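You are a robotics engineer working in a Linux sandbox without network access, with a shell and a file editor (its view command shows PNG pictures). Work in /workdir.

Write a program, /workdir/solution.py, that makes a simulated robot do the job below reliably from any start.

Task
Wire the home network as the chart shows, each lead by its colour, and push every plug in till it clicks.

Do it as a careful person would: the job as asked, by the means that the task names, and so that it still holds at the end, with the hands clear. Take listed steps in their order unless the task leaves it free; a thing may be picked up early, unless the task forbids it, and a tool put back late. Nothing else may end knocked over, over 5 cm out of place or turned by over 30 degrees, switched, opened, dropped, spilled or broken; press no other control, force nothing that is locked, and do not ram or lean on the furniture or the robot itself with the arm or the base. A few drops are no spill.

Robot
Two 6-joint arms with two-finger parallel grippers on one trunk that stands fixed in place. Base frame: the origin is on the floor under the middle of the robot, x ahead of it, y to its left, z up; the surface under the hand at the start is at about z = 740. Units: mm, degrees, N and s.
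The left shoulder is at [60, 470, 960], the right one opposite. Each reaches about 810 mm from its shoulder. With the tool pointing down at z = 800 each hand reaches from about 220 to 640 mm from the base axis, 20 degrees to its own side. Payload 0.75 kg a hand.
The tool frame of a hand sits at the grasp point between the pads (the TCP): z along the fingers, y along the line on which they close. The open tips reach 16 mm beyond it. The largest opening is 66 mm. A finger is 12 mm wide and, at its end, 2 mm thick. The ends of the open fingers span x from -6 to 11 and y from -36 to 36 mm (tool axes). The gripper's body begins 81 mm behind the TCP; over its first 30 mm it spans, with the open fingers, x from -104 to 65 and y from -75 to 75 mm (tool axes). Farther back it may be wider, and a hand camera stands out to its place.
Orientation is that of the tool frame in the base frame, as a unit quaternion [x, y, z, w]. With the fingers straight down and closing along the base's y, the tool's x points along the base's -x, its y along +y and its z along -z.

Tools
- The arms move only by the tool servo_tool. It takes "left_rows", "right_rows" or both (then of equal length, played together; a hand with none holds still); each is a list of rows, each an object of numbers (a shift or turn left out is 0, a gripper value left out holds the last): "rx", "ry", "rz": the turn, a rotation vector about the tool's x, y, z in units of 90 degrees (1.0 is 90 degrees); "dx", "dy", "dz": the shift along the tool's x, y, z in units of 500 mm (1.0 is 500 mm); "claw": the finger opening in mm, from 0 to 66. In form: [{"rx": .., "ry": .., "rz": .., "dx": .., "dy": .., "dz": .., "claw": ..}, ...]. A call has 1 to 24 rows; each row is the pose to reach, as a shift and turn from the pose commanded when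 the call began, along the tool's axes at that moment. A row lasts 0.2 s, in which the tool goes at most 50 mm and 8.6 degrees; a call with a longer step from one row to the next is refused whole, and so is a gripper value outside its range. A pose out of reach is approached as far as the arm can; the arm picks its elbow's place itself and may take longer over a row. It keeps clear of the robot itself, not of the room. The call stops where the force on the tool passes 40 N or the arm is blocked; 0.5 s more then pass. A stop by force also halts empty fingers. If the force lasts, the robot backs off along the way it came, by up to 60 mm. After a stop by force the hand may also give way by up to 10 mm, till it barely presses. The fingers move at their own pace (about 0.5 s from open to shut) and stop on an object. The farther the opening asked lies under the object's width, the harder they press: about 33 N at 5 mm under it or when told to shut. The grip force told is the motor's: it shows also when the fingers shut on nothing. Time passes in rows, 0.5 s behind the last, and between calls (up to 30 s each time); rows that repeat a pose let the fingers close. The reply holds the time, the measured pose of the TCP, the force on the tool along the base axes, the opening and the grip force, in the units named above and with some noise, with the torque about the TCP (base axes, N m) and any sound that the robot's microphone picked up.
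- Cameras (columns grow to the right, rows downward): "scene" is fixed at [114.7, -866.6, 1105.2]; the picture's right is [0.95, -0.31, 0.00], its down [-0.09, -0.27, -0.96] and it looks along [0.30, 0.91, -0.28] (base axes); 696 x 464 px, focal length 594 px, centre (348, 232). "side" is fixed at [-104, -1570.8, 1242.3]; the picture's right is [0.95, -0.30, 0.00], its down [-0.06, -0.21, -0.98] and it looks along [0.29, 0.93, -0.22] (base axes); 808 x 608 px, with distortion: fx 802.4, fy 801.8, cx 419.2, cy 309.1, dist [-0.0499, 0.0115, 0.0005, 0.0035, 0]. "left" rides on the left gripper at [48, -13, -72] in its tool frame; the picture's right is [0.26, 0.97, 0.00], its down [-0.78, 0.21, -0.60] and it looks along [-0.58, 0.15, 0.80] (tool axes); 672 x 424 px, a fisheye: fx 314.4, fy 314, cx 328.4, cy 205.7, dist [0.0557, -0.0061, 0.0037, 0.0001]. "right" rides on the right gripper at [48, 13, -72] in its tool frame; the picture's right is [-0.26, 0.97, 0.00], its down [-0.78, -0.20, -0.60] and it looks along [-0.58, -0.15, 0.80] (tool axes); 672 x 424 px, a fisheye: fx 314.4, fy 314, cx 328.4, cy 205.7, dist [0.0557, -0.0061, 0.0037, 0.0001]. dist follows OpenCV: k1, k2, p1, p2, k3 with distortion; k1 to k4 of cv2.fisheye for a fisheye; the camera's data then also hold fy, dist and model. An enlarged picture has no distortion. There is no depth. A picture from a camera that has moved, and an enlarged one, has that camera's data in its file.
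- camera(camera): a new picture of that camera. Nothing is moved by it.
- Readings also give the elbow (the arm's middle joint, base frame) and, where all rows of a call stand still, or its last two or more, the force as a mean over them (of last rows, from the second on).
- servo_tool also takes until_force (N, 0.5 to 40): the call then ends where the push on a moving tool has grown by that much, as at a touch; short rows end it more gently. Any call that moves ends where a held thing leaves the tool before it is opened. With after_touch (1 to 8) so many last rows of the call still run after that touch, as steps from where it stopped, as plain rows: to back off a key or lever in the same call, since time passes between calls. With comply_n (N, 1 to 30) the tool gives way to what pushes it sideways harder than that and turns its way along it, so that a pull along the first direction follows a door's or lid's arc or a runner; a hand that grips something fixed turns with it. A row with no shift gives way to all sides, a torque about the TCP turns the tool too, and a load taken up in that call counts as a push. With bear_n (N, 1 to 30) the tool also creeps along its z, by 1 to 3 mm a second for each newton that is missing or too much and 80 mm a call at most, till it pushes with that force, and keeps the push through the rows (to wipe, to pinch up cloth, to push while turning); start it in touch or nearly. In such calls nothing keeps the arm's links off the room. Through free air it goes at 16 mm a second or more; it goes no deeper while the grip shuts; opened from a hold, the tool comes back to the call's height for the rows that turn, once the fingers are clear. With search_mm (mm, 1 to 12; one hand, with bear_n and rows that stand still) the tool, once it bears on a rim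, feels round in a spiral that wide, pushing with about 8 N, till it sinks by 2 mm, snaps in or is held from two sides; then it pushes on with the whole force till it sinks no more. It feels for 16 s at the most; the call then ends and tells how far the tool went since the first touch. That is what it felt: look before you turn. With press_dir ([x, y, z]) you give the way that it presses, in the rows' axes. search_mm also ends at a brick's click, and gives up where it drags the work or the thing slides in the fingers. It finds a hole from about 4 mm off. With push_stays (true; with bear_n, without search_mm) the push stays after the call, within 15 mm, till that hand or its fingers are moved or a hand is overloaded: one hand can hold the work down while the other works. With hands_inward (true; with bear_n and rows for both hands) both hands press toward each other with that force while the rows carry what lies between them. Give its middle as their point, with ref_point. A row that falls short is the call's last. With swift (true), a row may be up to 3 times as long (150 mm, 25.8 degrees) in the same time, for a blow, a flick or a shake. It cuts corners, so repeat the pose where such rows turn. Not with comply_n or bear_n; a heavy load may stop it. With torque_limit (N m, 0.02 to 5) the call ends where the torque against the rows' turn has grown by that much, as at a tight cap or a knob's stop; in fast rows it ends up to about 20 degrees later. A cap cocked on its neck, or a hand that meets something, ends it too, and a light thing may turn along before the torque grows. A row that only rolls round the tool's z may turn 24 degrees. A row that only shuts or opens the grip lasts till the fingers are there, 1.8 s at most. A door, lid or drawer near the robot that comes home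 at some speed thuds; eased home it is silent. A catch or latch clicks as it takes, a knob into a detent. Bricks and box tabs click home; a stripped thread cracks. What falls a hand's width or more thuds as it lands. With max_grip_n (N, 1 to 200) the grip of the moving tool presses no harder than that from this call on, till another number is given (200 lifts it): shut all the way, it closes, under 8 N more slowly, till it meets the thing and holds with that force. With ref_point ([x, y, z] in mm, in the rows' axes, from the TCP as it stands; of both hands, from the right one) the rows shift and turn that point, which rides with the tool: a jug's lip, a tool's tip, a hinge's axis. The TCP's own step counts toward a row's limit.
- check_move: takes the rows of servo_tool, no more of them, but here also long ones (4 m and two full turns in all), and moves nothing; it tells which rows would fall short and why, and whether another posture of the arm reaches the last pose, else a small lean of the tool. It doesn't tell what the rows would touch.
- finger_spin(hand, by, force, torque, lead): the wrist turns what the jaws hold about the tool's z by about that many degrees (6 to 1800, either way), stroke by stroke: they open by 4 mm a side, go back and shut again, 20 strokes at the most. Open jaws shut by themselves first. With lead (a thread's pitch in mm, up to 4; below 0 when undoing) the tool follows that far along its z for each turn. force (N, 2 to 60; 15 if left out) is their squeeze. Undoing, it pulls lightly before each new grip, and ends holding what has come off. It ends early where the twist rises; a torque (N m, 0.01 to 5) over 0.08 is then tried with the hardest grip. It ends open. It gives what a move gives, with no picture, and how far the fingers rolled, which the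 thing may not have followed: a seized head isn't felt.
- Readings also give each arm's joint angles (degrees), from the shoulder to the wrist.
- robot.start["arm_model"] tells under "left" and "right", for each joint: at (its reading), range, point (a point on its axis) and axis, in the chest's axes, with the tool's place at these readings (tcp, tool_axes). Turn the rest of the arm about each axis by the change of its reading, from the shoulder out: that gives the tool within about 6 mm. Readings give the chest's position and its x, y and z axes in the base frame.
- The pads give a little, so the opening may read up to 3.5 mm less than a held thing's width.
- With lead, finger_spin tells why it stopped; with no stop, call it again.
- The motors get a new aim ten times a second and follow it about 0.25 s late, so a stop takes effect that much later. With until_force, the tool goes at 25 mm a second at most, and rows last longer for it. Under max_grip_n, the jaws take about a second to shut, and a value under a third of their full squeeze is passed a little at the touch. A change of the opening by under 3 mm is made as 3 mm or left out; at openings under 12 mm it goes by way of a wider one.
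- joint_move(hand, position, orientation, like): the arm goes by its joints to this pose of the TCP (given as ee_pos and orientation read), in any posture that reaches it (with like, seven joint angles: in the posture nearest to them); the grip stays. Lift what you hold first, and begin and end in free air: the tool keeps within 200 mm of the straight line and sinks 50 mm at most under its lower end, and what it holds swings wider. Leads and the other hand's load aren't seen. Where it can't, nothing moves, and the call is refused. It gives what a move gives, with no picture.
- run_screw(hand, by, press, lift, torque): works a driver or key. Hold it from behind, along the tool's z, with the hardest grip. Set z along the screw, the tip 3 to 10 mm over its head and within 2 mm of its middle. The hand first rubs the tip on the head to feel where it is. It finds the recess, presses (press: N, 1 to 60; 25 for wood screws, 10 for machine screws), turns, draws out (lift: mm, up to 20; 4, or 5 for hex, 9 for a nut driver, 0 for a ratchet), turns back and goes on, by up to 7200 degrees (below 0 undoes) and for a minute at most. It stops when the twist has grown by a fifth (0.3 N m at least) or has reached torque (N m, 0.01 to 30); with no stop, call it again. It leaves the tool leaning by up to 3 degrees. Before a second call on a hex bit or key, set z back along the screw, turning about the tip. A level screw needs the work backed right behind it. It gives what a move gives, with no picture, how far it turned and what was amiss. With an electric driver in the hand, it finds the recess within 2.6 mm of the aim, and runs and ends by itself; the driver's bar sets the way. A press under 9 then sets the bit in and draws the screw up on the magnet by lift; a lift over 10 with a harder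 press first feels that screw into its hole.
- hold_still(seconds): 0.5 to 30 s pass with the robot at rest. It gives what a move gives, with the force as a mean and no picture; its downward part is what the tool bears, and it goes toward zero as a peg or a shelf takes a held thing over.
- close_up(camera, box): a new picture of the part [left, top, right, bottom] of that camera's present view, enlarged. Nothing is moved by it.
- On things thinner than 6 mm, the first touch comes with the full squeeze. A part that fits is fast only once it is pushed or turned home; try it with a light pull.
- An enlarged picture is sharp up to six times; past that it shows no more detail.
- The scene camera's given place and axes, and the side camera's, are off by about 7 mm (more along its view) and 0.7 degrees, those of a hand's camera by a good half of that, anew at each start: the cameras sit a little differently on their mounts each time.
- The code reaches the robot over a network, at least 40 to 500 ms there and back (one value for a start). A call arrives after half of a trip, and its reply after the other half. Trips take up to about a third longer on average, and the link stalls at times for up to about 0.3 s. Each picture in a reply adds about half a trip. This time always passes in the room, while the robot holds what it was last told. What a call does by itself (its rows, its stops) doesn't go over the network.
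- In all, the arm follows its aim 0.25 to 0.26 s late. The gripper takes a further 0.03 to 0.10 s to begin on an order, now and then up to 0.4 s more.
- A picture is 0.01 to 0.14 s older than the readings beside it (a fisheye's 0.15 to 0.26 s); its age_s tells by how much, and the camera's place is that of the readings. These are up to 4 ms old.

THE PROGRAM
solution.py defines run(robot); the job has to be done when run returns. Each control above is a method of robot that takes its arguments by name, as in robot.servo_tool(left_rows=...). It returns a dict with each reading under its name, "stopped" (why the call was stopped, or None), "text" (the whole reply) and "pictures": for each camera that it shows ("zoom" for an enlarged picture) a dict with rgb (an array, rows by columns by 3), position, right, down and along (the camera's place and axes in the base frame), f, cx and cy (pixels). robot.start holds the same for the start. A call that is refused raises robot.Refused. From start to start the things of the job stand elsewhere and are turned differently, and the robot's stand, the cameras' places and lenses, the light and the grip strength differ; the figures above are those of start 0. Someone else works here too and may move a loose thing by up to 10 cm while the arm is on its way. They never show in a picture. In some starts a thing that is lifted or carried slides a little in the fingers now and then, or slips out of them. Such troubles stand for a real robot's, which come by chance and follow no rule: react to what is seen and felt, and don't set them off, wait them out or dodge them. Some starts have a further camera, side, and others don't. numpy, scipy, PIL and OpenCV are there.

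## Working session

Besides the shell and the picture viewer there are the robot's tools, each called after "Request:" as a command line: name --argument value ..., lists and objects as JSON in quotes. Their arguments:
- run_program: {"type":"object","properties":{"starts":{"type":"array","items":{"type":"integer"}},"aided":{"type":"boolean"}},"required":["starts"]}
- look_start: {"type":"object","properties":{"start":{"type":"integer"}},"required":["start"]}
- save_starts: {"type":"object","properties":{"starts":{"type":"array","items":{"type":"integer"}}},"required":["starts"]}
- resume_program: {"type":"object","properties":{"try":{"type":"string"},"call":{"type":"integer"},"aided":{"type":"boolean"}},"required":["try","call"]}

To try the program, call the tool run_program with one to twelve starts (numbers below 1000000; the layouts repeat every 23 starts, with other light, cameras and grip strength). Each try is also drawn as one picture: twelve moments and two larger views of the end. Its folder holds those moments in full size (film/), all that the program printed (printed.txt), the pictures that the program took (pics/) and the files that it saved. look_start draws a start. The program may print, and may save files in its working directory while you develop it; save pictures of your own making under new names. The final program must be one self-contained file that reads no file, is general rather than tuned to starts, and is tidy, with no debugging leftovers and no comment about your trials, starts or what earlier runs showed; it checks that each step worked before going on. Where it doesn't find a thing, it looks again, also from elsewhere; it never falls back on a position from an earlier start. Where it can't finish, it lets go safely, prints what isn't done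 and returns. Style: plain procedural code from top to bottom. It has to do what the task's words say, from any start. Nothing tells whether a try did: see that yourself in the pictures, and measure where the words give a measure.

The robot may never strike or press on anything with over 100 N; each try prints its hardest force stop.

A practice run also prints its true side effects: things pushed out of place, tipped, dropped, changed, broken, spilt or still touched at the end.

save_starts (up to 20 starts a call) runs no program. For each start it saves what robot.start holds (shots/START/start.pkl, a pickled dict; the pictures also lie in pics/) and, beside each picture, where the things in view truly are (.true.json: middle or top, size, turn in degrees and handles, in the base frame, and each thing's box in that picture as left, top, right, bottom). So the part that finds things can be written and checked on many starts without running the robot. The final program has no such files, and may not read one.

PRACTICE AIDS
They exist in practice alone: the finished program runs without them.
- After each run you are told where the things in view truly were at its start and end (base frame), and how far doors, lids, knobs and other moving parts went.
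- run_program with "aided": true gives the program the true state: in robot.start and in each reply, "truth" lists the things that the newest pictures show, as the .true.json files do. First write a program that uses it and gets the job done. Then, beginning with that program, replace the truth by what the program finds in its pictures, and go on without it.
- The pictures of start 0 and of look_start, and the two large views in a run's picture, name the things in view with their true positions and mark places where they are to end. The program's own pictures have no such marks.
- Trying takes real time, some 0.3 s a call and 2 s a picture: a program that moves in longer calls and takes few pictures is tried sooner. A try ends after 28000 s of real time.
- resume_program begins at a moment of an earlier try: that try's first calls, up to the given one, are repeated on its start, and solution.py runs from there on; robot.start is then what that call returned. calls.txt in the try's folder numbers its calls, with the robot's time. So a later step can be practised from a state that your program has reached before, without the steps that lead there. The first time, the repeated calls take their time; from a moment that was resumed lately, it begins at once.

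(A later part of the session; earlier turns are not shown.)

```bash
cd /workdir && cat src/f_arm.py src/g_work.py
```

```text
# The arms: moving them, and correcting their readings on what their cameras show.
TABLE_HEIGHT = 740.0
CARRY_HEIGHT = 80.0
FREE_HEIGHT = 120.0


def note(hand, reply):
    name = hand["name"]
    hand["read"] = Rotation.from_quat(reply[name + "_orientation"]).as_matrix(), np.array(reply[name + "_ee_pos"])
    hand["gap"] = reply[name + "_finger_gap"]
    hand["force"] = np.array(reply[name + "_force"], float)
    hand["clicked"] |= any(word in str(reply.get("heard", "")) for word in ("snap", "click"))


def make_hand(robot, name):
    """What is known of one arm. Its readings give the tool's pose in the row's frame by a turn and a shift.

    These change with the posture; fixes holds those that were seen, each with the tool's pose at the time.
    """
    model = robot.start["arm_model"][name]
    chest = np.array(robot.start["chest position"], float)
    shoulder, elbow, wrist, tcp = (np.array(p, float) for p in (*(model["point"][k] for k in (1, 3, 5)), model["tcp"]))
    hand = {"robot": robot, "name": name, "side": 1 if name == "left" else -1, "shoulder": chest + shoulder,
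            "links": np.linalg.norm([elbow - shoulder, wrist - elbow, tcp - wrist], axis=1),
            "turn": np.eye(3), "shift": np.array([-500.0, 0, -TABLE_HEIGHT]), "fixes": [], "held": None,
            "clicked": False}
    note(hand, robot.start)
    pic = robot.start["pictures"][name]
    hand["mount"] = calibrate_mount(pic, chain(inverse(hand["read"]), given_pose(pic)), hand["gap"])
    return hand


def tool_pose(hand):
    return hand["turn"] @ hand["read"][0], hand["read"][1] + hand["shift"]


def unlike(a, b):
    """How far apart two poses are, a degree counting as 4 mm."""
    return np.linalg.norm(a[1] - b[1]) + 4 * np.linalg.norm(angles(a[0] @ b[0].T))


def recall(hand, pose):
    """Take up the fix that was seen nearest to a tool pose."""
    if hand["fixes"]:
        _, hand["turn"], hand["shift"] = min(hand["fixes"], key=lambda fix: unlike(fix[0], pose))


def bears(hand):
    return hand["force"][2] > 5


def snagged(hand):
    return hand["held"] is not None and np.linalg.norm(hand["force"]) > 16


def lookout(hand, x, y, z, pitch, yaw=0):
    """A tool pose given in the base frame, y toward the hand's own side and yaw away from it, in the row's frame."""
    return hand["turn"] @ tool_axes(pitch, -yaw * hand["side"]), np.array([x, y * hand["side"], z]) + hand["shift"]


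def strain(hand, pose):
    """How awkward a tool pose is for the arm; infinite where it is out of reach."""
    R, p = hand["turn"].T @ pose[0], pose[1] - hand["shift"]
    upper, fore, last = hand["links"]
    span = p - last * R[:, 2] - hand["shoulder"]
    length = np.linalg.norm(span)
    slack = upper + fore - length
    if slack < 14 or length < 150 or span[0] < 40:
        return np.inf
    side = unit(np.cross(Z, span))
    dip = np.degrees(np.arccos((fore ** 2 + length ** 2 - upper ** 2) / (2 * fore * length)))
    forearm = turn(side * dip) @ span / length
    M = np.c_[np.cross(side, forearm), side, forearm].T @ R
    roll, bend, spin = np.degrees([np.arctan2(M[1, 2], M[0, 2]), np.arccos(M[2, 2]), np.arctan2(M[2, 1], -M[2, 0])])
    if abs(spin) > 163 or abs(roll) > 135 or bend > 115:
        return np.inf
    return (max(0, 55 - slack) / 25) ** 2 + (max(0, 24 - bend) / 12) ** 2 + (max(0, abs(roll) - 70) / 30) ** 2


def send(hand, rows, **options):
    reply = hand["robot"].servo_tool(**{hand["name"] + "_rows": rows}, **options)
    note(hand, reply)
    return reply


def follow(hand, ends, pace, **options):
    """Move the tool in one call through the ends (shift and turn, in the row's axes). False where it was stopped."""
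    R = tool_pose(hand)[0]
    rows, last = [], np.zeros(6)
    for end in ends:
        count = np.ceil(max(1, np.linalg.norm((end - last)[:3]) / pace, np.linalg.norm((end - last)[3:]) / 6))
        for x in np.linspace(last, end, int(count) + 1)[1:]:
            values = np.r_[x[:3] @ R / 500, x[3:] @ R / 90].tolist()
            rows.append(dict(zip(("dx", "dy", "dz", "rx", "ry", "rz"), values)))
        last = end
    return len(rows) < 24 and not send(hand, rows + rows[-1:], **options)["stopped"]


def nudge(hand, shift, spin=(0, 0, 0), pace=30.0):
    """Shift and turn the tool, both given in the row's axes. False where it was stopped."""
    parts = int(max(np.linalg.norm(shift) / pace, np.linalg.norm(spin) / 6) / 22) + 1
    return all(follow(hand, [np.r_[shift, spin] / parts], pace) for _ in range(parts))


def offset_to(hand, pose):
    R, p = tool_pose(hand)
    return pose[1] - p, angles(pose[0] @ R.T)


def go(hand, pose, within, tries=3, pace=30.0):
    """Bring the tool near a pose, making up for the joints' give, or down till it bears. False where it was stopped."""
    for k in range(tries):
        shift, spin = offset_to(hand, pose)
        if bears(hand) and shift[2] < 1:
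            break
        if np.linalg.norm(spin) < max(1.0, within / 3):
            if np.linalg.norm(shift) < within:
                break
            spin = spin * (k == 0)
        if not nudge(hand, shift, spin, pace) or snagged(hand):
            return False
    return True


def swing(hand, shift, spin, back):
    """A small move that arrives from the side back. The joints' friction then leaves the same lag each time."""
    pace = max(9.0, np.linalg.norm(shift + back) / 12)
    return follow(hand, [np.r_[shift + back, spin], np.r_[shift, spin]], pace)


def approach(hand, pose, back, within, tries=4):
    """Bring the tool exactly to a pose that is near, arriving from the side back. False where it met something."""
    for k in range(tries):
        shift, spin = offset_to(hand, pose)
        askew = k == 0 or np.linalg.norm(spin) > 1.3
        if not askew and np.linalg.norm(shift) < within:
            break
        if not swing(hand, shift, spin * askew, back) or np.linalg.norm(hand["force"]) > 16:
            return False
    return True


def travel(hand, pose, height, within=6.0, pace=40.0):
    """Go to a pose without sinking under height on the way there. False where it was stopped."""
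    R, p = tool_pose(hand)
    if p[2] < height - 12 and not go(hand, (R, np.r_[p[:2], height]), 12, 2, min(pace, 20)):
        return False
    recall(hand, pose)
    if pose[1][2] < height - 12 and not go(hand, (pose[0], np.r_[pose[1][:2], height]), 12, 2, pace):
        return False
    return go(hand, pose, within, 3, pace)


def outward(hand):
    """The level way from the shoulder to the tool."""
    return (hand["read"][1] - hand["shoulder"]) * [1, 1, 0]


def give(hand, force):
    """How far a force on the tool pushes it off its command, as the joints are soft."""
    arm = outward(hand)
    axes, reach = np.array([unit(np.cross(Z, arm)), unit(arm), Z]), np.linalg.norm(arm) / 550
    softness = np.array([[3.0 * reach ** 2, 0, 0], [0, 0.9, 0.9 * reach], [0, 0.9 * reach, 1.7 * reach ** 2]])
    return axes.T @ softness @ axes @ force


def unload(hand):
    """Take back the part of the command that only strains the arm against what the tool bears on."""
    for share in (0.8, 0.6, 0.45, 0.45):
        if np.linalg.norm(hand["force"]) < 8 and not bears(hand):
            break
        nudge(hand, share * give(hand, hand["force"]), pace=12)


def set_fingers(hand, opening):
    send(hand, [{"claw": float(opening)}] * 3)


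def take_picture(hand, around=None, size=200):
    """A picture of the hand's camera, or an enlarged one around a point of the row's frame."""
    if around is None:
        hand["lens"] = hand["robot"].camera(camera=hand["name"])["pictures"][hand["name"]]
        return hand["lens"]
    h, w = hand["lens"]["rgb"].shape[:2]
    uv = project(hand["lens"], chain(tool_pose(hand), hand["mount"]), around)
    left, top = np.clip(uv - size / 2, 0, [w - size, h - size]).astype(int).tolist()
    return hand["robot"].close_up(camera=hand["name"], box=[left, top, left + size, top + size])["pictures"]["zoom"]


def hand_view(hand, pic):
    camera = chain(tool_pose(hand), hand["mount"])
    mask = finger_mask(pic, hand["mount"], hand["gap"] + 1.2 * (hand["gap"] < 18), 1.5)
    return make_view(pic, camera, mask, table_pixels(pic, camera))


def row_mask(hand, pic):
    """What hides the row in a picture: the fingers, the held plug and whatever has a lead's colour."""
    mask = finger_mask(pic, hand["mount"], hand["gap"]).astype(np.uint8)
    rgb = cv2.blur(pic["rgb"], (3, 3)).astype(np.float32)
    mask |= (rgb.min(2) < 0.27 * rgb.max(2)) & (rgb.max(2) > 90)
    if hand["held"] is not None:
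        R, p = chain(inverse(hand["mount"]), hand["held"])
        for x0, x1, half in ((BODY_BACK, BODY_FRONT, BODY_HALF), (0, NOSE_TIP, 5), (-60, 0, 4.5)):
            corners = np.array([[x, y, z] for x in (x0, x1) for y in (-half, half) for z in (-half, half)])
            fill_hull(mask, pic, corners @ R.T + p)
    return grow(mask, 1.5 * pic["f"] / 314)


def look(hand, filled, around=None, size=200, least=30, doubt=None):
    """Take a picture, and an enlarged one if asked, and correct the tool's pose on the row where that is seen."""
    pics = [take_picture(hand)]
    if around is not None:
        pics.append(take_picture(hand, around, size))
    tool = tool_pose(hand)
    if doubt is None:
        known = min(unlike(fix[0], tool) for fix in hand["fixes"])
        doubt = min(1.2 + known / 70 + tool[1][2] / 130, 6) * np.repeat([1, 0.28], 3)
    prior = chain(tool, hand["mount"])
    camera, hits, share = locate([(pic, row_mask(hand, pic)) for pic in pics], prior, np.array(doubt, float), filled)
    located = hits >= least and share > 0.6
    if located:
        R, p = chain(camera, inverse(hand["mount"]))
        hand["turn"], hand["shift"] = R @ hand["read"][0].T, p - hand["read"][1]
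        hand["fixes"] = [fix for fix in hand["fixes"] if unlike(fix[0], (R, p)) > 30]
        hand["fixes"].append(((R, p), hand["turn"], hand["shift"]))
    return pics, located


def park(hand):
    """Open fingers, high up on the hand's own side."""
    travel(hand, lookout(hand, 290, 310, 1000, 0), FREE_HEIGHT, 15, 45)
    if hand["gap"] < 60:
        set_fingers(hand, 66)


def find_row(hands):
    """Find where the row of devices stands. The hands look from place after place till they agree on it."""
    for hand in hands:
        park(hand)
    for place in ((340, 90, 900, 30), (320, 200, 920, 25), (300, 40, 950, 25), (360, 140, 860, 32),
                  (310, 130, 880, 35), (350, 60, 930, 20)):
        for hand in hands:
            if not hand["fixes"]:
                travel(hand, lookout(hand, *place), FREE_HEIGHT, 12)
                look(hand, [], least=100, doubt=(30, 90, 10, 5, 5, 5))
                park(hand)
        if all(hand["fixes"] for hand in hands):
            if np.linalg.norm(hands[0]["shift"] - hands[1]["shift"]) < 38:
                return True
            for hand in hands:
                hand["fixes"] = []
    return False


def chart_order(pic, camera):
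    """The colours of the eight coloured lead ends on the chart, from left to right; None where they don't show."""
    y, z = np.arange(480, -480, -1.5)[None], np.arange(250, 50, -2.0)[:, None]
    votes = {}
    for slope in (-0.08, 0, 0.08):
        plane = np.stack(np.broadcast_arrays(190 + 0.45 * z, y, z + slope * y), -1)
        img = cv2.blur(sample(pic["rgb"], project(pic, camera, plane), outside=0).astype(np.float32), (1, 3)) + 8
        paper = cv2.morphologyEx(img, cv2.MORPH_CLOSE, np.ones((1, 15), np.uint8))
        r, g, b = np.moveaxis(img / paper, 2, 0)
        ink = np.array([np.minimum(r, g) - b, b - np.maximum(r, g), 1.5 * (g - np.maximum(r, b)), r - np.maximum(g, b)])
        strength = ink.max(0) * (paper.min(2) > 0.6 * paper.max(2))
        peaks = (strength > 0.16) & (strength == cv2.dilate(strength, np.ones((1, 11), np.uint8)))
        for line, ends in zip(ink.argmax(0), peaks):
            if np.bincount(line[ends], minlength=4).tolist() == [2] * 4:
                order = tuple(COLOURS[1 + k] for k in line[ends])
                votes[order] = votes.get(order, 0) + 1
    best = max(votes, key=votes.get, default=None)
    return best if best and votes[best] >= max(5, 0.8 * sum(votes.values())) else None


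def read_chart(hands):
    """For each lead colour its sockets. The chart lists the sockets in the row's own order; white takes the first."""
    for place in ((400, 190, 1020, 58, 22), (440, 100, 1040, 50, 0), (430, 120, 980, 62, 10)):
        for hand in hands:
            travel(hand, lookout(hand, *place), FREE_HEIGHT, 15)
            pic = take_picture(hand)
            order = chart_order(pic, chain(tool_pose(hand), hand["mount"]))
            park(hand)
            if order:
                return {c: [k for k, end in enumerate(("white",) + order) if end == c] for c in COLOURS}
    return None


# Handling one plug: gripping it, laying it down, plugging it in and checking its seat.
PITCHES = (20, 25, 30, 35, 40)
BEST_GRIP = {"along": -3.0, "tip": 1.5, "opening": 30.0}
CORD_GRIP = {"along": 0.0, "tip": -0.5, "opening": 24.0}
GRIP_PLACES = {-3.0: 0, -0.5: 0.2, -6.0: 0.2, -9.0: 0.8, 3.0: 1.4, 7.0: 1.6, -14.0: 2.2, 13.0: 2.5, -18.0: 3.5}
PLUG_GAP = 14.25


def heading(pose):
    return float(np.degrees(np.arctan2(pose[0][1, 0], pose[0][0, 0])))


def level(pose):
    return turn(Z * heading(pose)), np.r_[pose[1][:2], BODY_HALF]


def grip_pose(grip, pitch, backward=False):
    """The tool in the frame of a plug that it grips: the pads' middle at along, their lowest corner at tip."""
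    s, c = np.sin(np.radians(pitch)), np.cos(np.radians(pitch))
    ahead = (11 * s - 3.9 * c) * (-1 if backward else 1)
    height = grip["tip"] - BODY_HALF + 16.2 * c + max(8.7 * s, -0.9 * s)
    return tool_axes(pitch, 180 * backward), np.array([grip["along"] - ahead, 0, height])


def hover_pose(tool):
    """Where the hand looks at a plug from before it goes down to this tool pose."""
    return tool[0], tool[1] + 55 * Z + 22 * unit(tool[0][:, 0] * [1, 1, 0])


def seated(socket):
    return np.eye(3), SOCKETS[socket] - BODY_FRONT * X


def crowding(view, plug, grip):
    """The share of the room that a grip needs which other leads and plugs take up."""
    inner = grip["opening"] / 2
    beside = [[x * (5.5 + 0.2 * (z - grip["tip"])), side * y, z - BODY_HALF]
              for side in (-1, 1) for x in np.linspace(-1, 1, 5) for z in (grip["tip"] + 3, 12, 17)
              for y in np.linspace(BODY_HALF + 2.5, inner + 2 + 0.3 * z, 4)]
    above = [[x, y, BODY_HALF + 2] for x in np.linspace(-8, 8, 7) for y in (-5, 0, 5)]
    P = np.array(beside + above) + grip["along"] * X
    local = chain(inverse(plug["pose"]), view["camera"])
    uv = project(view["pic"], local, P)
    others = np.max([sample(view["soft"][c], uv[None])[0] for c in COLOURS[1:] if c != plug["colour"]], axis=0)
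    if plug["colour"] != "white":
        own = sample(view["soft"][plug["colour"]], uv[None])[0]
        inside = meets_plug(local[1], P - 2 * np.sign(P) * Y) | meets_plug(local[1], P)
        others = np.maximum(others, own * ~inside)
    return float(np.where(in_view(view["mask"], uv), others > 0.35, 0.1).mean())


def choose_grip(view, plug):
    """The grip that meets the least of other leads, and what it costs."""
    options = []
    for along, awkward in GRIP_PLACES.items():
        for tip, shallow in ((1.5, 0), (5.5, 0.5)):
            for opening, narrow in ((30.0, 0), (22.0, 0.2)):
                grip = {"along": along, "tip": tip, "opening": opening}
                options.append((25 * crowding(view, plug, grip) + awkward + shallow + narrow, grip))
    return min(options, key=lambda option: option[0])


def fit_loose(view, colour, pose):
    """A loose plug's pose in a close view. It may lie flat, or rolled or propped up by a cord."""
    best, share = fit_plug([view], colour, pose, level(pose), np.array([5, 5, 1.5, 5, 4, 8]), (2.0, 1.2, 0.7, 0.7))
    if share < 0.8:
        sight = unit(pose[1] - view["camera"][1])
        for roll, tilt, lift in ((0, 0, 4), (-22, 0, 2), (22, 0, 2), (-40, 0, 3), (40, 0, 3),
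                                 (0, 15, 5), (0, -15, 5), (0, 0, 10)):
            start = level(pose)[0] @ turn([roll, tilt, 0]), level(pose)[1] + sight * lift / sight[2]
            other = fit_plug([view], colour, start, start, np.array([6, 6, 5, 15, 12, 12]), (3.0, 2.0, 1.2, 0.7, 0.7))
            if other[1] > share + 0.08 and other[0][1][2] > BODY_HALF - 2:
                best, share = other
    return best


def hover_over(hand, plug, pitch, backward, filled):
    """Look at a plug from just above it. Gives it as it is now seen, or None where it is no longer there."""
    colour, pose = plug["colour"], plug["pose"]
    for attempt in range(2):
        hover = hover_pose(chain(level(pose), grip_pose(BEST_GRIP, pitch, backward)))
        if not np.isfinite(strain(hand, hover)) or not travel(hand, hover, FREE_HEIGHT, 7):
            return None
        wide, close = (hand_view(hand, pic) for pic in look(hand, filled, around=pose[1], size=150)[0])
        near = [f for view in (close, wide) for f in find_plugs(view, colour)
                if f["score"] > 0.45 and f["share"] > 0.25 and np.linalg.norm(f["pose"][1] - pose[1]) < 35]
        if not near:
            return None
        found = max(near, key=lambda f: f["score"] + f["share"] - np.linalg.norm(f["pose"][1] - pose[1]) / 40)["pose"]
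        if attempt or np.linalg.norm(found[1] - pose[1]) < 12 and abs(heading(chain(inverse(pose), found))) < 15:
            return {"colour": colour, "pose": fit_loose(close, colour, found), "view": wide}
        pose = found


def sink(hand, place):
    """Lower the tool straight down to a place, or till it bears. False where it was stopped."""
    if not swing(hand, place + 1.5 * Z - tool_pose(hand)[1], np.zeros(3), 38 * Z):
        return False
    for _ in range(2):
        above = tool_pose(hand)[1][2] - place[2]
        if above > 1.0 and not bears(hand) and not nudge(hand, -min(above, 5) * Z):
            return False
    unload(hand)
    return True


def close_on(hand, colour, pose, tool, opening):
    """Bring the open fingers down to a tool pose, with a last look at the plug on the way, and shut them on it."""
    R, p = tool
    if not np.isfinite(strain(hand, tool)):
        return False
    set_fingers(hand, opening)
    if not approach(hand, (R, p + 22 * Z), 22 * Z, 1.5):
        return False
    close = hand_view(hand, take_picture(hand, pose[1], 180))
    again, share = fit_plug([close], colour, pose, pose, np.array([2.5, 2.5, 0.7, 3, 2, 3]), (3.0, 1.5, 0.7, 0.7))
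    if share < 0.35 or not sink(hand, p + (again[1] - pose[1]) * [1, 1, 0]):
        return False
    expected = chain(inverse(tool_pose(hand)), again)
    set_fingers(hand, 0)
    if not 5.5 < hand["gap"] < 21:
        set_fingers(hand, opening)
        return False
    hand["held"], hand["colour"] = square_in_fingers(expected), colour
    return True


def pull_cord(hand, colour, pose, pitch, backward, pull, filled):
    """Grip the cord that runs along the table under a pose, draw it by pull and let it go. True where it was held."""
    grip = grip_pose(CORD_GRIP, pitch, backward)
    if not travel(hand, hover_pose(chain(pose, grip)), FREE_HEIGHT, 7):
        return False
    view = hand_view(hand, look(hand, filled)[0][0])
    y = np.arange(-25.0, 26)
    across = np.stack(np.broadcast_arrays(np.arange(-6.0, 7, 2)[:, None], y, 3 - BODY_HALF), -1)
    shown = sample(view["soft"][colour], project(view["pic"], chain(inverse(pose), view["camera"]), across)) > 0.3
    merit = gaussian_filter1d(shown.mean(0), 2) - abs(y) / 150
    R, p = chain(pose, (grip[0], grip[1] + y[merit.argmax()] * Y))
    set_fingers(hand, CORD_GRIP["opening"])
    if merit.max() < 0.2 or not (approach(hand, (R, p + 22 * Z), 22 * Z, 2.5) and sink(hand, p)):
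        return False
    set_fingers(hand, 0)
    held = 1 < hand["gap"] < 7
    if held:
        follow(hand, [np.r_[0.7 * pull[:2], 12, 0, 0, 0], np.r_[pull, 0, 0, 0]], 8, until_force=12)
        nudge(hand, Z * min(0, p[2] + 20 - tool_pose(hand)[1][2]), pace=12)
    let_go(hand, CORD_GRIP["opening"], np.zeros(3))
    return held


def pick_up(hand, plug, pitch, backward, filled):
    """Grip a plug and lift it. The plug's pose in the tool frame is then in hand["held"]."""
    seen = hover_over(hand, plug, pitch, backward, filled)
    if seen is None:
        return False
    pose = seen["pose"]
    grip = choose_grip(seen["view"], seen)[1]
    R, p = level(pose)
    tool = chain((R, p + max(pose[1][2] - BODY_HALF - 1, 0) * Z), grip_pose(grip, pitch, backward))
    if not close_on(hand, plug["colour"], pose, tool, grip["opening"]):
        return False
    out = R[:, 0] * (-25 if grip["along"] < -4 and hand["gap"] < PLUG_GAP else 0)
    return follow(hand, [np.r_[out + 14 * Z, 0, 0, 0], np.r_[out + 36 * Z, 0, 0, 0]], 12)


def carries_cord(hand):
    """Whether another lead is caught between the fingers, beside the held plug or on it."""
    pic = take_picture(hand, held_pose(hand)[1], 170)
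    measure_held(hand, pic)
    view = hand_view(hand, pic)
    top = np.array([[x, y, BODY_HALF] for x in range(-13, 12, 2) for y in range(-5, 6, 2)], float)
    uv = project(pic, chain(inverse(hand["held"]), hand["mount"]), top)
    others = np.max([sample(view["soft"][c], uv[None])[0] for c in COLOURS[1:] if c != hand["colour"]], axis=0)
    return hand["gap"] > PLUG_GAP or (others > 0.35).mean() > 0.12


def square_in_fingers(held):
    """The nearest pose with the plug midway between the pads and its sides flat on them."""
    x = unit(held[0][:, 0] * [1, 0, 1])
    y = Y * np.sign(held[0][1, 1])
    return np.c_[x, y, np.cross(x, y)], held[1] * [1, 0, 1]


def measure_held(hand, pic):
    """Fit the held plug in an enlarged picture, trying other poses where it has slipped. True where it was found."""
    view, colour = dict(hand_view(hand, pic), camera=hand["mount"]), hand["colour"]
    prior = square_in_fingers(hand["held"])

    def fit(start, doubt, reaches, bonus):
        held, share = fit_plug([view], colour, start, start, np.array(doubt), reaches)
        return share + plug_score(view, colour, held, np.zeros((1, 3)))[0] + bonus, share, held

    fits = [fit(prior, [1.5, 0.3, 1.0, 1, 3, 1], (2.0, 1.0, 0.6, 0.6), 0.25)]
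    if fits[0][1] < (0.55 if colour == "white" else 0.8):
        fits += [fit(chain(prior, (turn(Y * tilt), X * along)), [4.5, 0.3, 3, 1, 12, 1], (3.0, 2.0, 1.0, 0.6, 0.6), 0)
                 for tilt in (-35, -22, -10, 0, 10, 22) for along in (-4, 0, 4)]
    _, share, held = max(fits, key=lambda fit: fit[0])
    if share > 0.45:
        hand["held"] = held
    return share > 0.45


def held_pose(hand):
    return chain(tool_pose(hand), hand["held"])


def for_plug(hand, pose):
    """The tool pose that brings the held plug to a pose."""
    return chain(pose, inverse(hand["held"]))


def nose(hand):
    R, p = held_pose(hand)
    return p + NOSE_TIPS[hand["colour"]] * R[:, 0]


def fit_to_insert(hand, socket):
    """Whether the plug is held well enough, and so that the fingers stay clear of the device."""
    R, p = tool = for_plug(hand, seated(socket))
    front = np.linspace([-0.9, 0, 16.2], [-29, 0, -60], 30) @ R.T + p
    top = next(top for y0, y1, top in CASES if y0 < SOCKETS[socket, 1] < y1)
    lowest = min(front[0, 2], (R @ [8.7, 0, 16.2] + p)[2])
    return (12.5 < hand["gap"] < 15.5 and front[front[:, 2] < top, 0].max() < -3.5 and front[0, 0] > -18
            and lowest < SOCKET_Z and np.isfinite(strain(hand, tool)))


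def line_up(hand, aim):
    """Bring the nose just in front of a point on the fronts, each time from straight ahead of it."""
    for gap in (6.0, 3.0) + (2.5,) * 7:
        error = aim - gap * X - nose(hand)
        if gap < 3 and abs(error[0]) < 2 and np.linalg.norm(error[1:]) < 0.7:
            break
        if not swing(hand, error * [0.9, 0.7, 0.6], np.zeros(3), -28 * X):
            return False
    return True


def enter(hand, socket, attempt):
    """Slide the nose into the mouth of a socket. True once it is in.

    On the rim the nose slips down and away from the shoulder, so it is aimed a little above the mouth and short of it.
    """
    away = np.clip(2.2 * unit(outward(hand))[1], -1, 1)
    short, above, sideways = ((1.0, 0.6, 0), (2.2, 1.4, 0), (1.2, 1.6, -1.0), (2.2, 0.6, 1.0))[attempt]
    if not line_up(hand, SOCKETS[socket] + [0, sideways - short * away, above]):
        return False
    for _ in range(2):
        nudge(hand, X * (5 - nose(hand)[0]), pace=2)
        if nose(hand)[0] > 2.2 or np.linalg.norm(nose(hand) - SOCKETS[socket]) > 3.5:
            break
    if nose(hand)[0] < 2.2 and attempt > 1:
        send(hand, [{}] * 6, bear_n=10, search_mm=4, press_dir=(X @ tool_pose(hand)[0]).tolist())
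    return nose(hand)[0] > 2.2 and np.linalg.norm((nose(hand) - SOCKETS[socket])[1:]) < 3.5


def push_home(hand):
    """Push the held plug straight into its socket, step by step harder and rocking it lightly, till it clicks."""
    straight, mouth = held_pose(hand)[0], nose(hand)
    for step, force in enumerate((10, 14, 17, 20, 23, 26, 28, 30, 31, 31, 31, 31)):
        on_rim = np.linalg.norm((nose(hand) - mouth)[1:]) > 4.5 or step > 5 and nose(hand)[0] < 3.6
        if hand["clicked"] or hand["gap"] < 10 or on_rim:
            break
        wanted = np.array([-force, 0, 2.5 * (-1) ** step])
        spin = np.clip(angles(straight @ held_pose(hand)[0].T), -3, 3)
        nudge(hand, 0.75 * give(hand, np.clip(hand["force"] - wanted, -9, 9)), spin, pace=4)
    unload(hand)
    return hand["clicked"]


def scout(hand, socket, pitch, filled):
    """Take a fix in front of a socket while the open fingers still leave a wide view of the row."""
    R, p = chain(seated(socket), grip_pose(BEST_GRIP, pitch))
    for back, above in ((55, 25), (75, 45)):
        if travel(hand, (R, p + [-back, 0, above]), FREE_HEIGHT, 8) and look(hand, filled, around=SOCKETS[socket])[1]:
            break


def insert(hand, socket, filled):
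    """Carry the held plug to a socket and push it in. True once it has clicked, or else sticks in the socket."""
    def before(gap, above=0.0):
        return for_plug(hand, (np.eye(3), SOCKETS[socket] + [-NOSE_TIPS[hand["colour"]] - gap, 0, above]))

    if not travel(hand, before(45, 28), CARRY_HEIGHT, 8, 25):
        return False
    pics, located = look(hand, filled, around=held_pose(hand)[1], size=170)
    if not (measure_held(hand, pics[1]) and fit_to_insert(hand, socket)):
        return False
    for attempt in range(4):
        if not approach(hand, before(13 + 7 * (attempt % 2) * (not located)), -28 * X, 2.0):
            return False
        pics, located = look(hand, filled, around=(held_pose(hand)[1] + SOCKETS[socket]) / 2)
        if not (measure_held(hand, pics[1]) and fit_to_insert(hand, socket)):
            return False
        if np.linalg.norm(angles(held_pose(hand)[0])) > 2 and not approach(hand, before(13), -28 * X, 2.0):
            return False
        hand["clicked"] = False
        entered = enter(hand, socket, attempt)
        if entered and (push_home(hand) or nose(hand)[0] > 6):
            return True
        unload(hand)
        if hand["gap"] < 10 or not nudge(hand, -X * (max(nose(hand)[0], 0) + 22), pace=6):
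            return entered
    return False


def let_go(hand, opening, back):
    """Open the fingers, draw them back a little and lift them clear; open them wide where a cord clings to them."""
    unload(hand)
    set_fingers(hand, opening)
    hand["held"] = None
    follow(hand, [np.r_[back + 4 * Z, 0, 0, 0], np.r_[back + 60 * Z, 0, 0, 0]], 10)
    if hand["force"][2] < -5.5:
        nudge(hand, -30 * Z, pace=10)
        set_fingers(hand, 66)
        nudge(hand, 40 * Z, pace=10)


def put_down(hand, spot, height):
    """Carry the held plug at a height to a pose on the table and leave it there. False where the way was barred."""
    R, p = for_plug(hand, spot)
    lowest = min((R @ [x, 0, 16.2])[2] for x in (-0.9, 8.7)) + p[2]
    p = p + Z * max(1.0, 2.0 - lowest)
    if not travel(hand, (R, p + 25 * Z), height, 6, 25):
        return False
    go(hand, (R, p), 2.0, 3, 10)
    let_go(hand, 28, np.zeros(3))
    return True


def seat_pitch(hand, socket):
    return min(PITCHES, key=lambda pitch: socket_cost(hand, socket, pitch))


def view_seat(hand, socket, colour, filled):
    """Look at a socket from above. Gives the pose of the plug in it, or None where it holds none."""
    home = seated(socket)
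    seen = []
    for back, aside, height in ((30, 0, 85), (45, 15, 85), (60, 30, 120)):
        place = home[1] + [-back, aside * hand["side"], height]
        travel(hand, (tool_axes(seat_pitch(hand, socket)), place), FREE_HEIGHT, 8)
        pics, located = look(hand, filled, around=home[1], size=150)
        view = hand_view(hand, pics[1])
        pose, share = max((fit_plug([view], colour, (home[0], home[1] - out * X), home, np.array([6, 1, 0.5, 2, 3, 2]),
                                    (4, 2, 1, 0.7, 0.7)) for out in (0, 4, 8)), key=lambda fit: fit[1])
        if located and share > 0.6 and is_home(pose):
            return pose
        if share > 0.4:
            seen.append((located + share, pose))
    return max(seen, key=lambda fit: fit[0], default=(0, None))[1]


def is_home(pose):
    return pose[1][0] > -BODY_FRONT - 2.0


def push_again(hand, socket, colour, pose):
    """Grip a plug that stands a little out of its socket and push it home."""
    if close_on(hand, colour, pose, chain((np.eye(3), pose[1]), grip_pose(BEST_GRIP, seat_pitch(hand, socket))), 26):
        hand["clicked"] = False
        push_home(hand)
    let_go(hand, 32, -18 * X)
```

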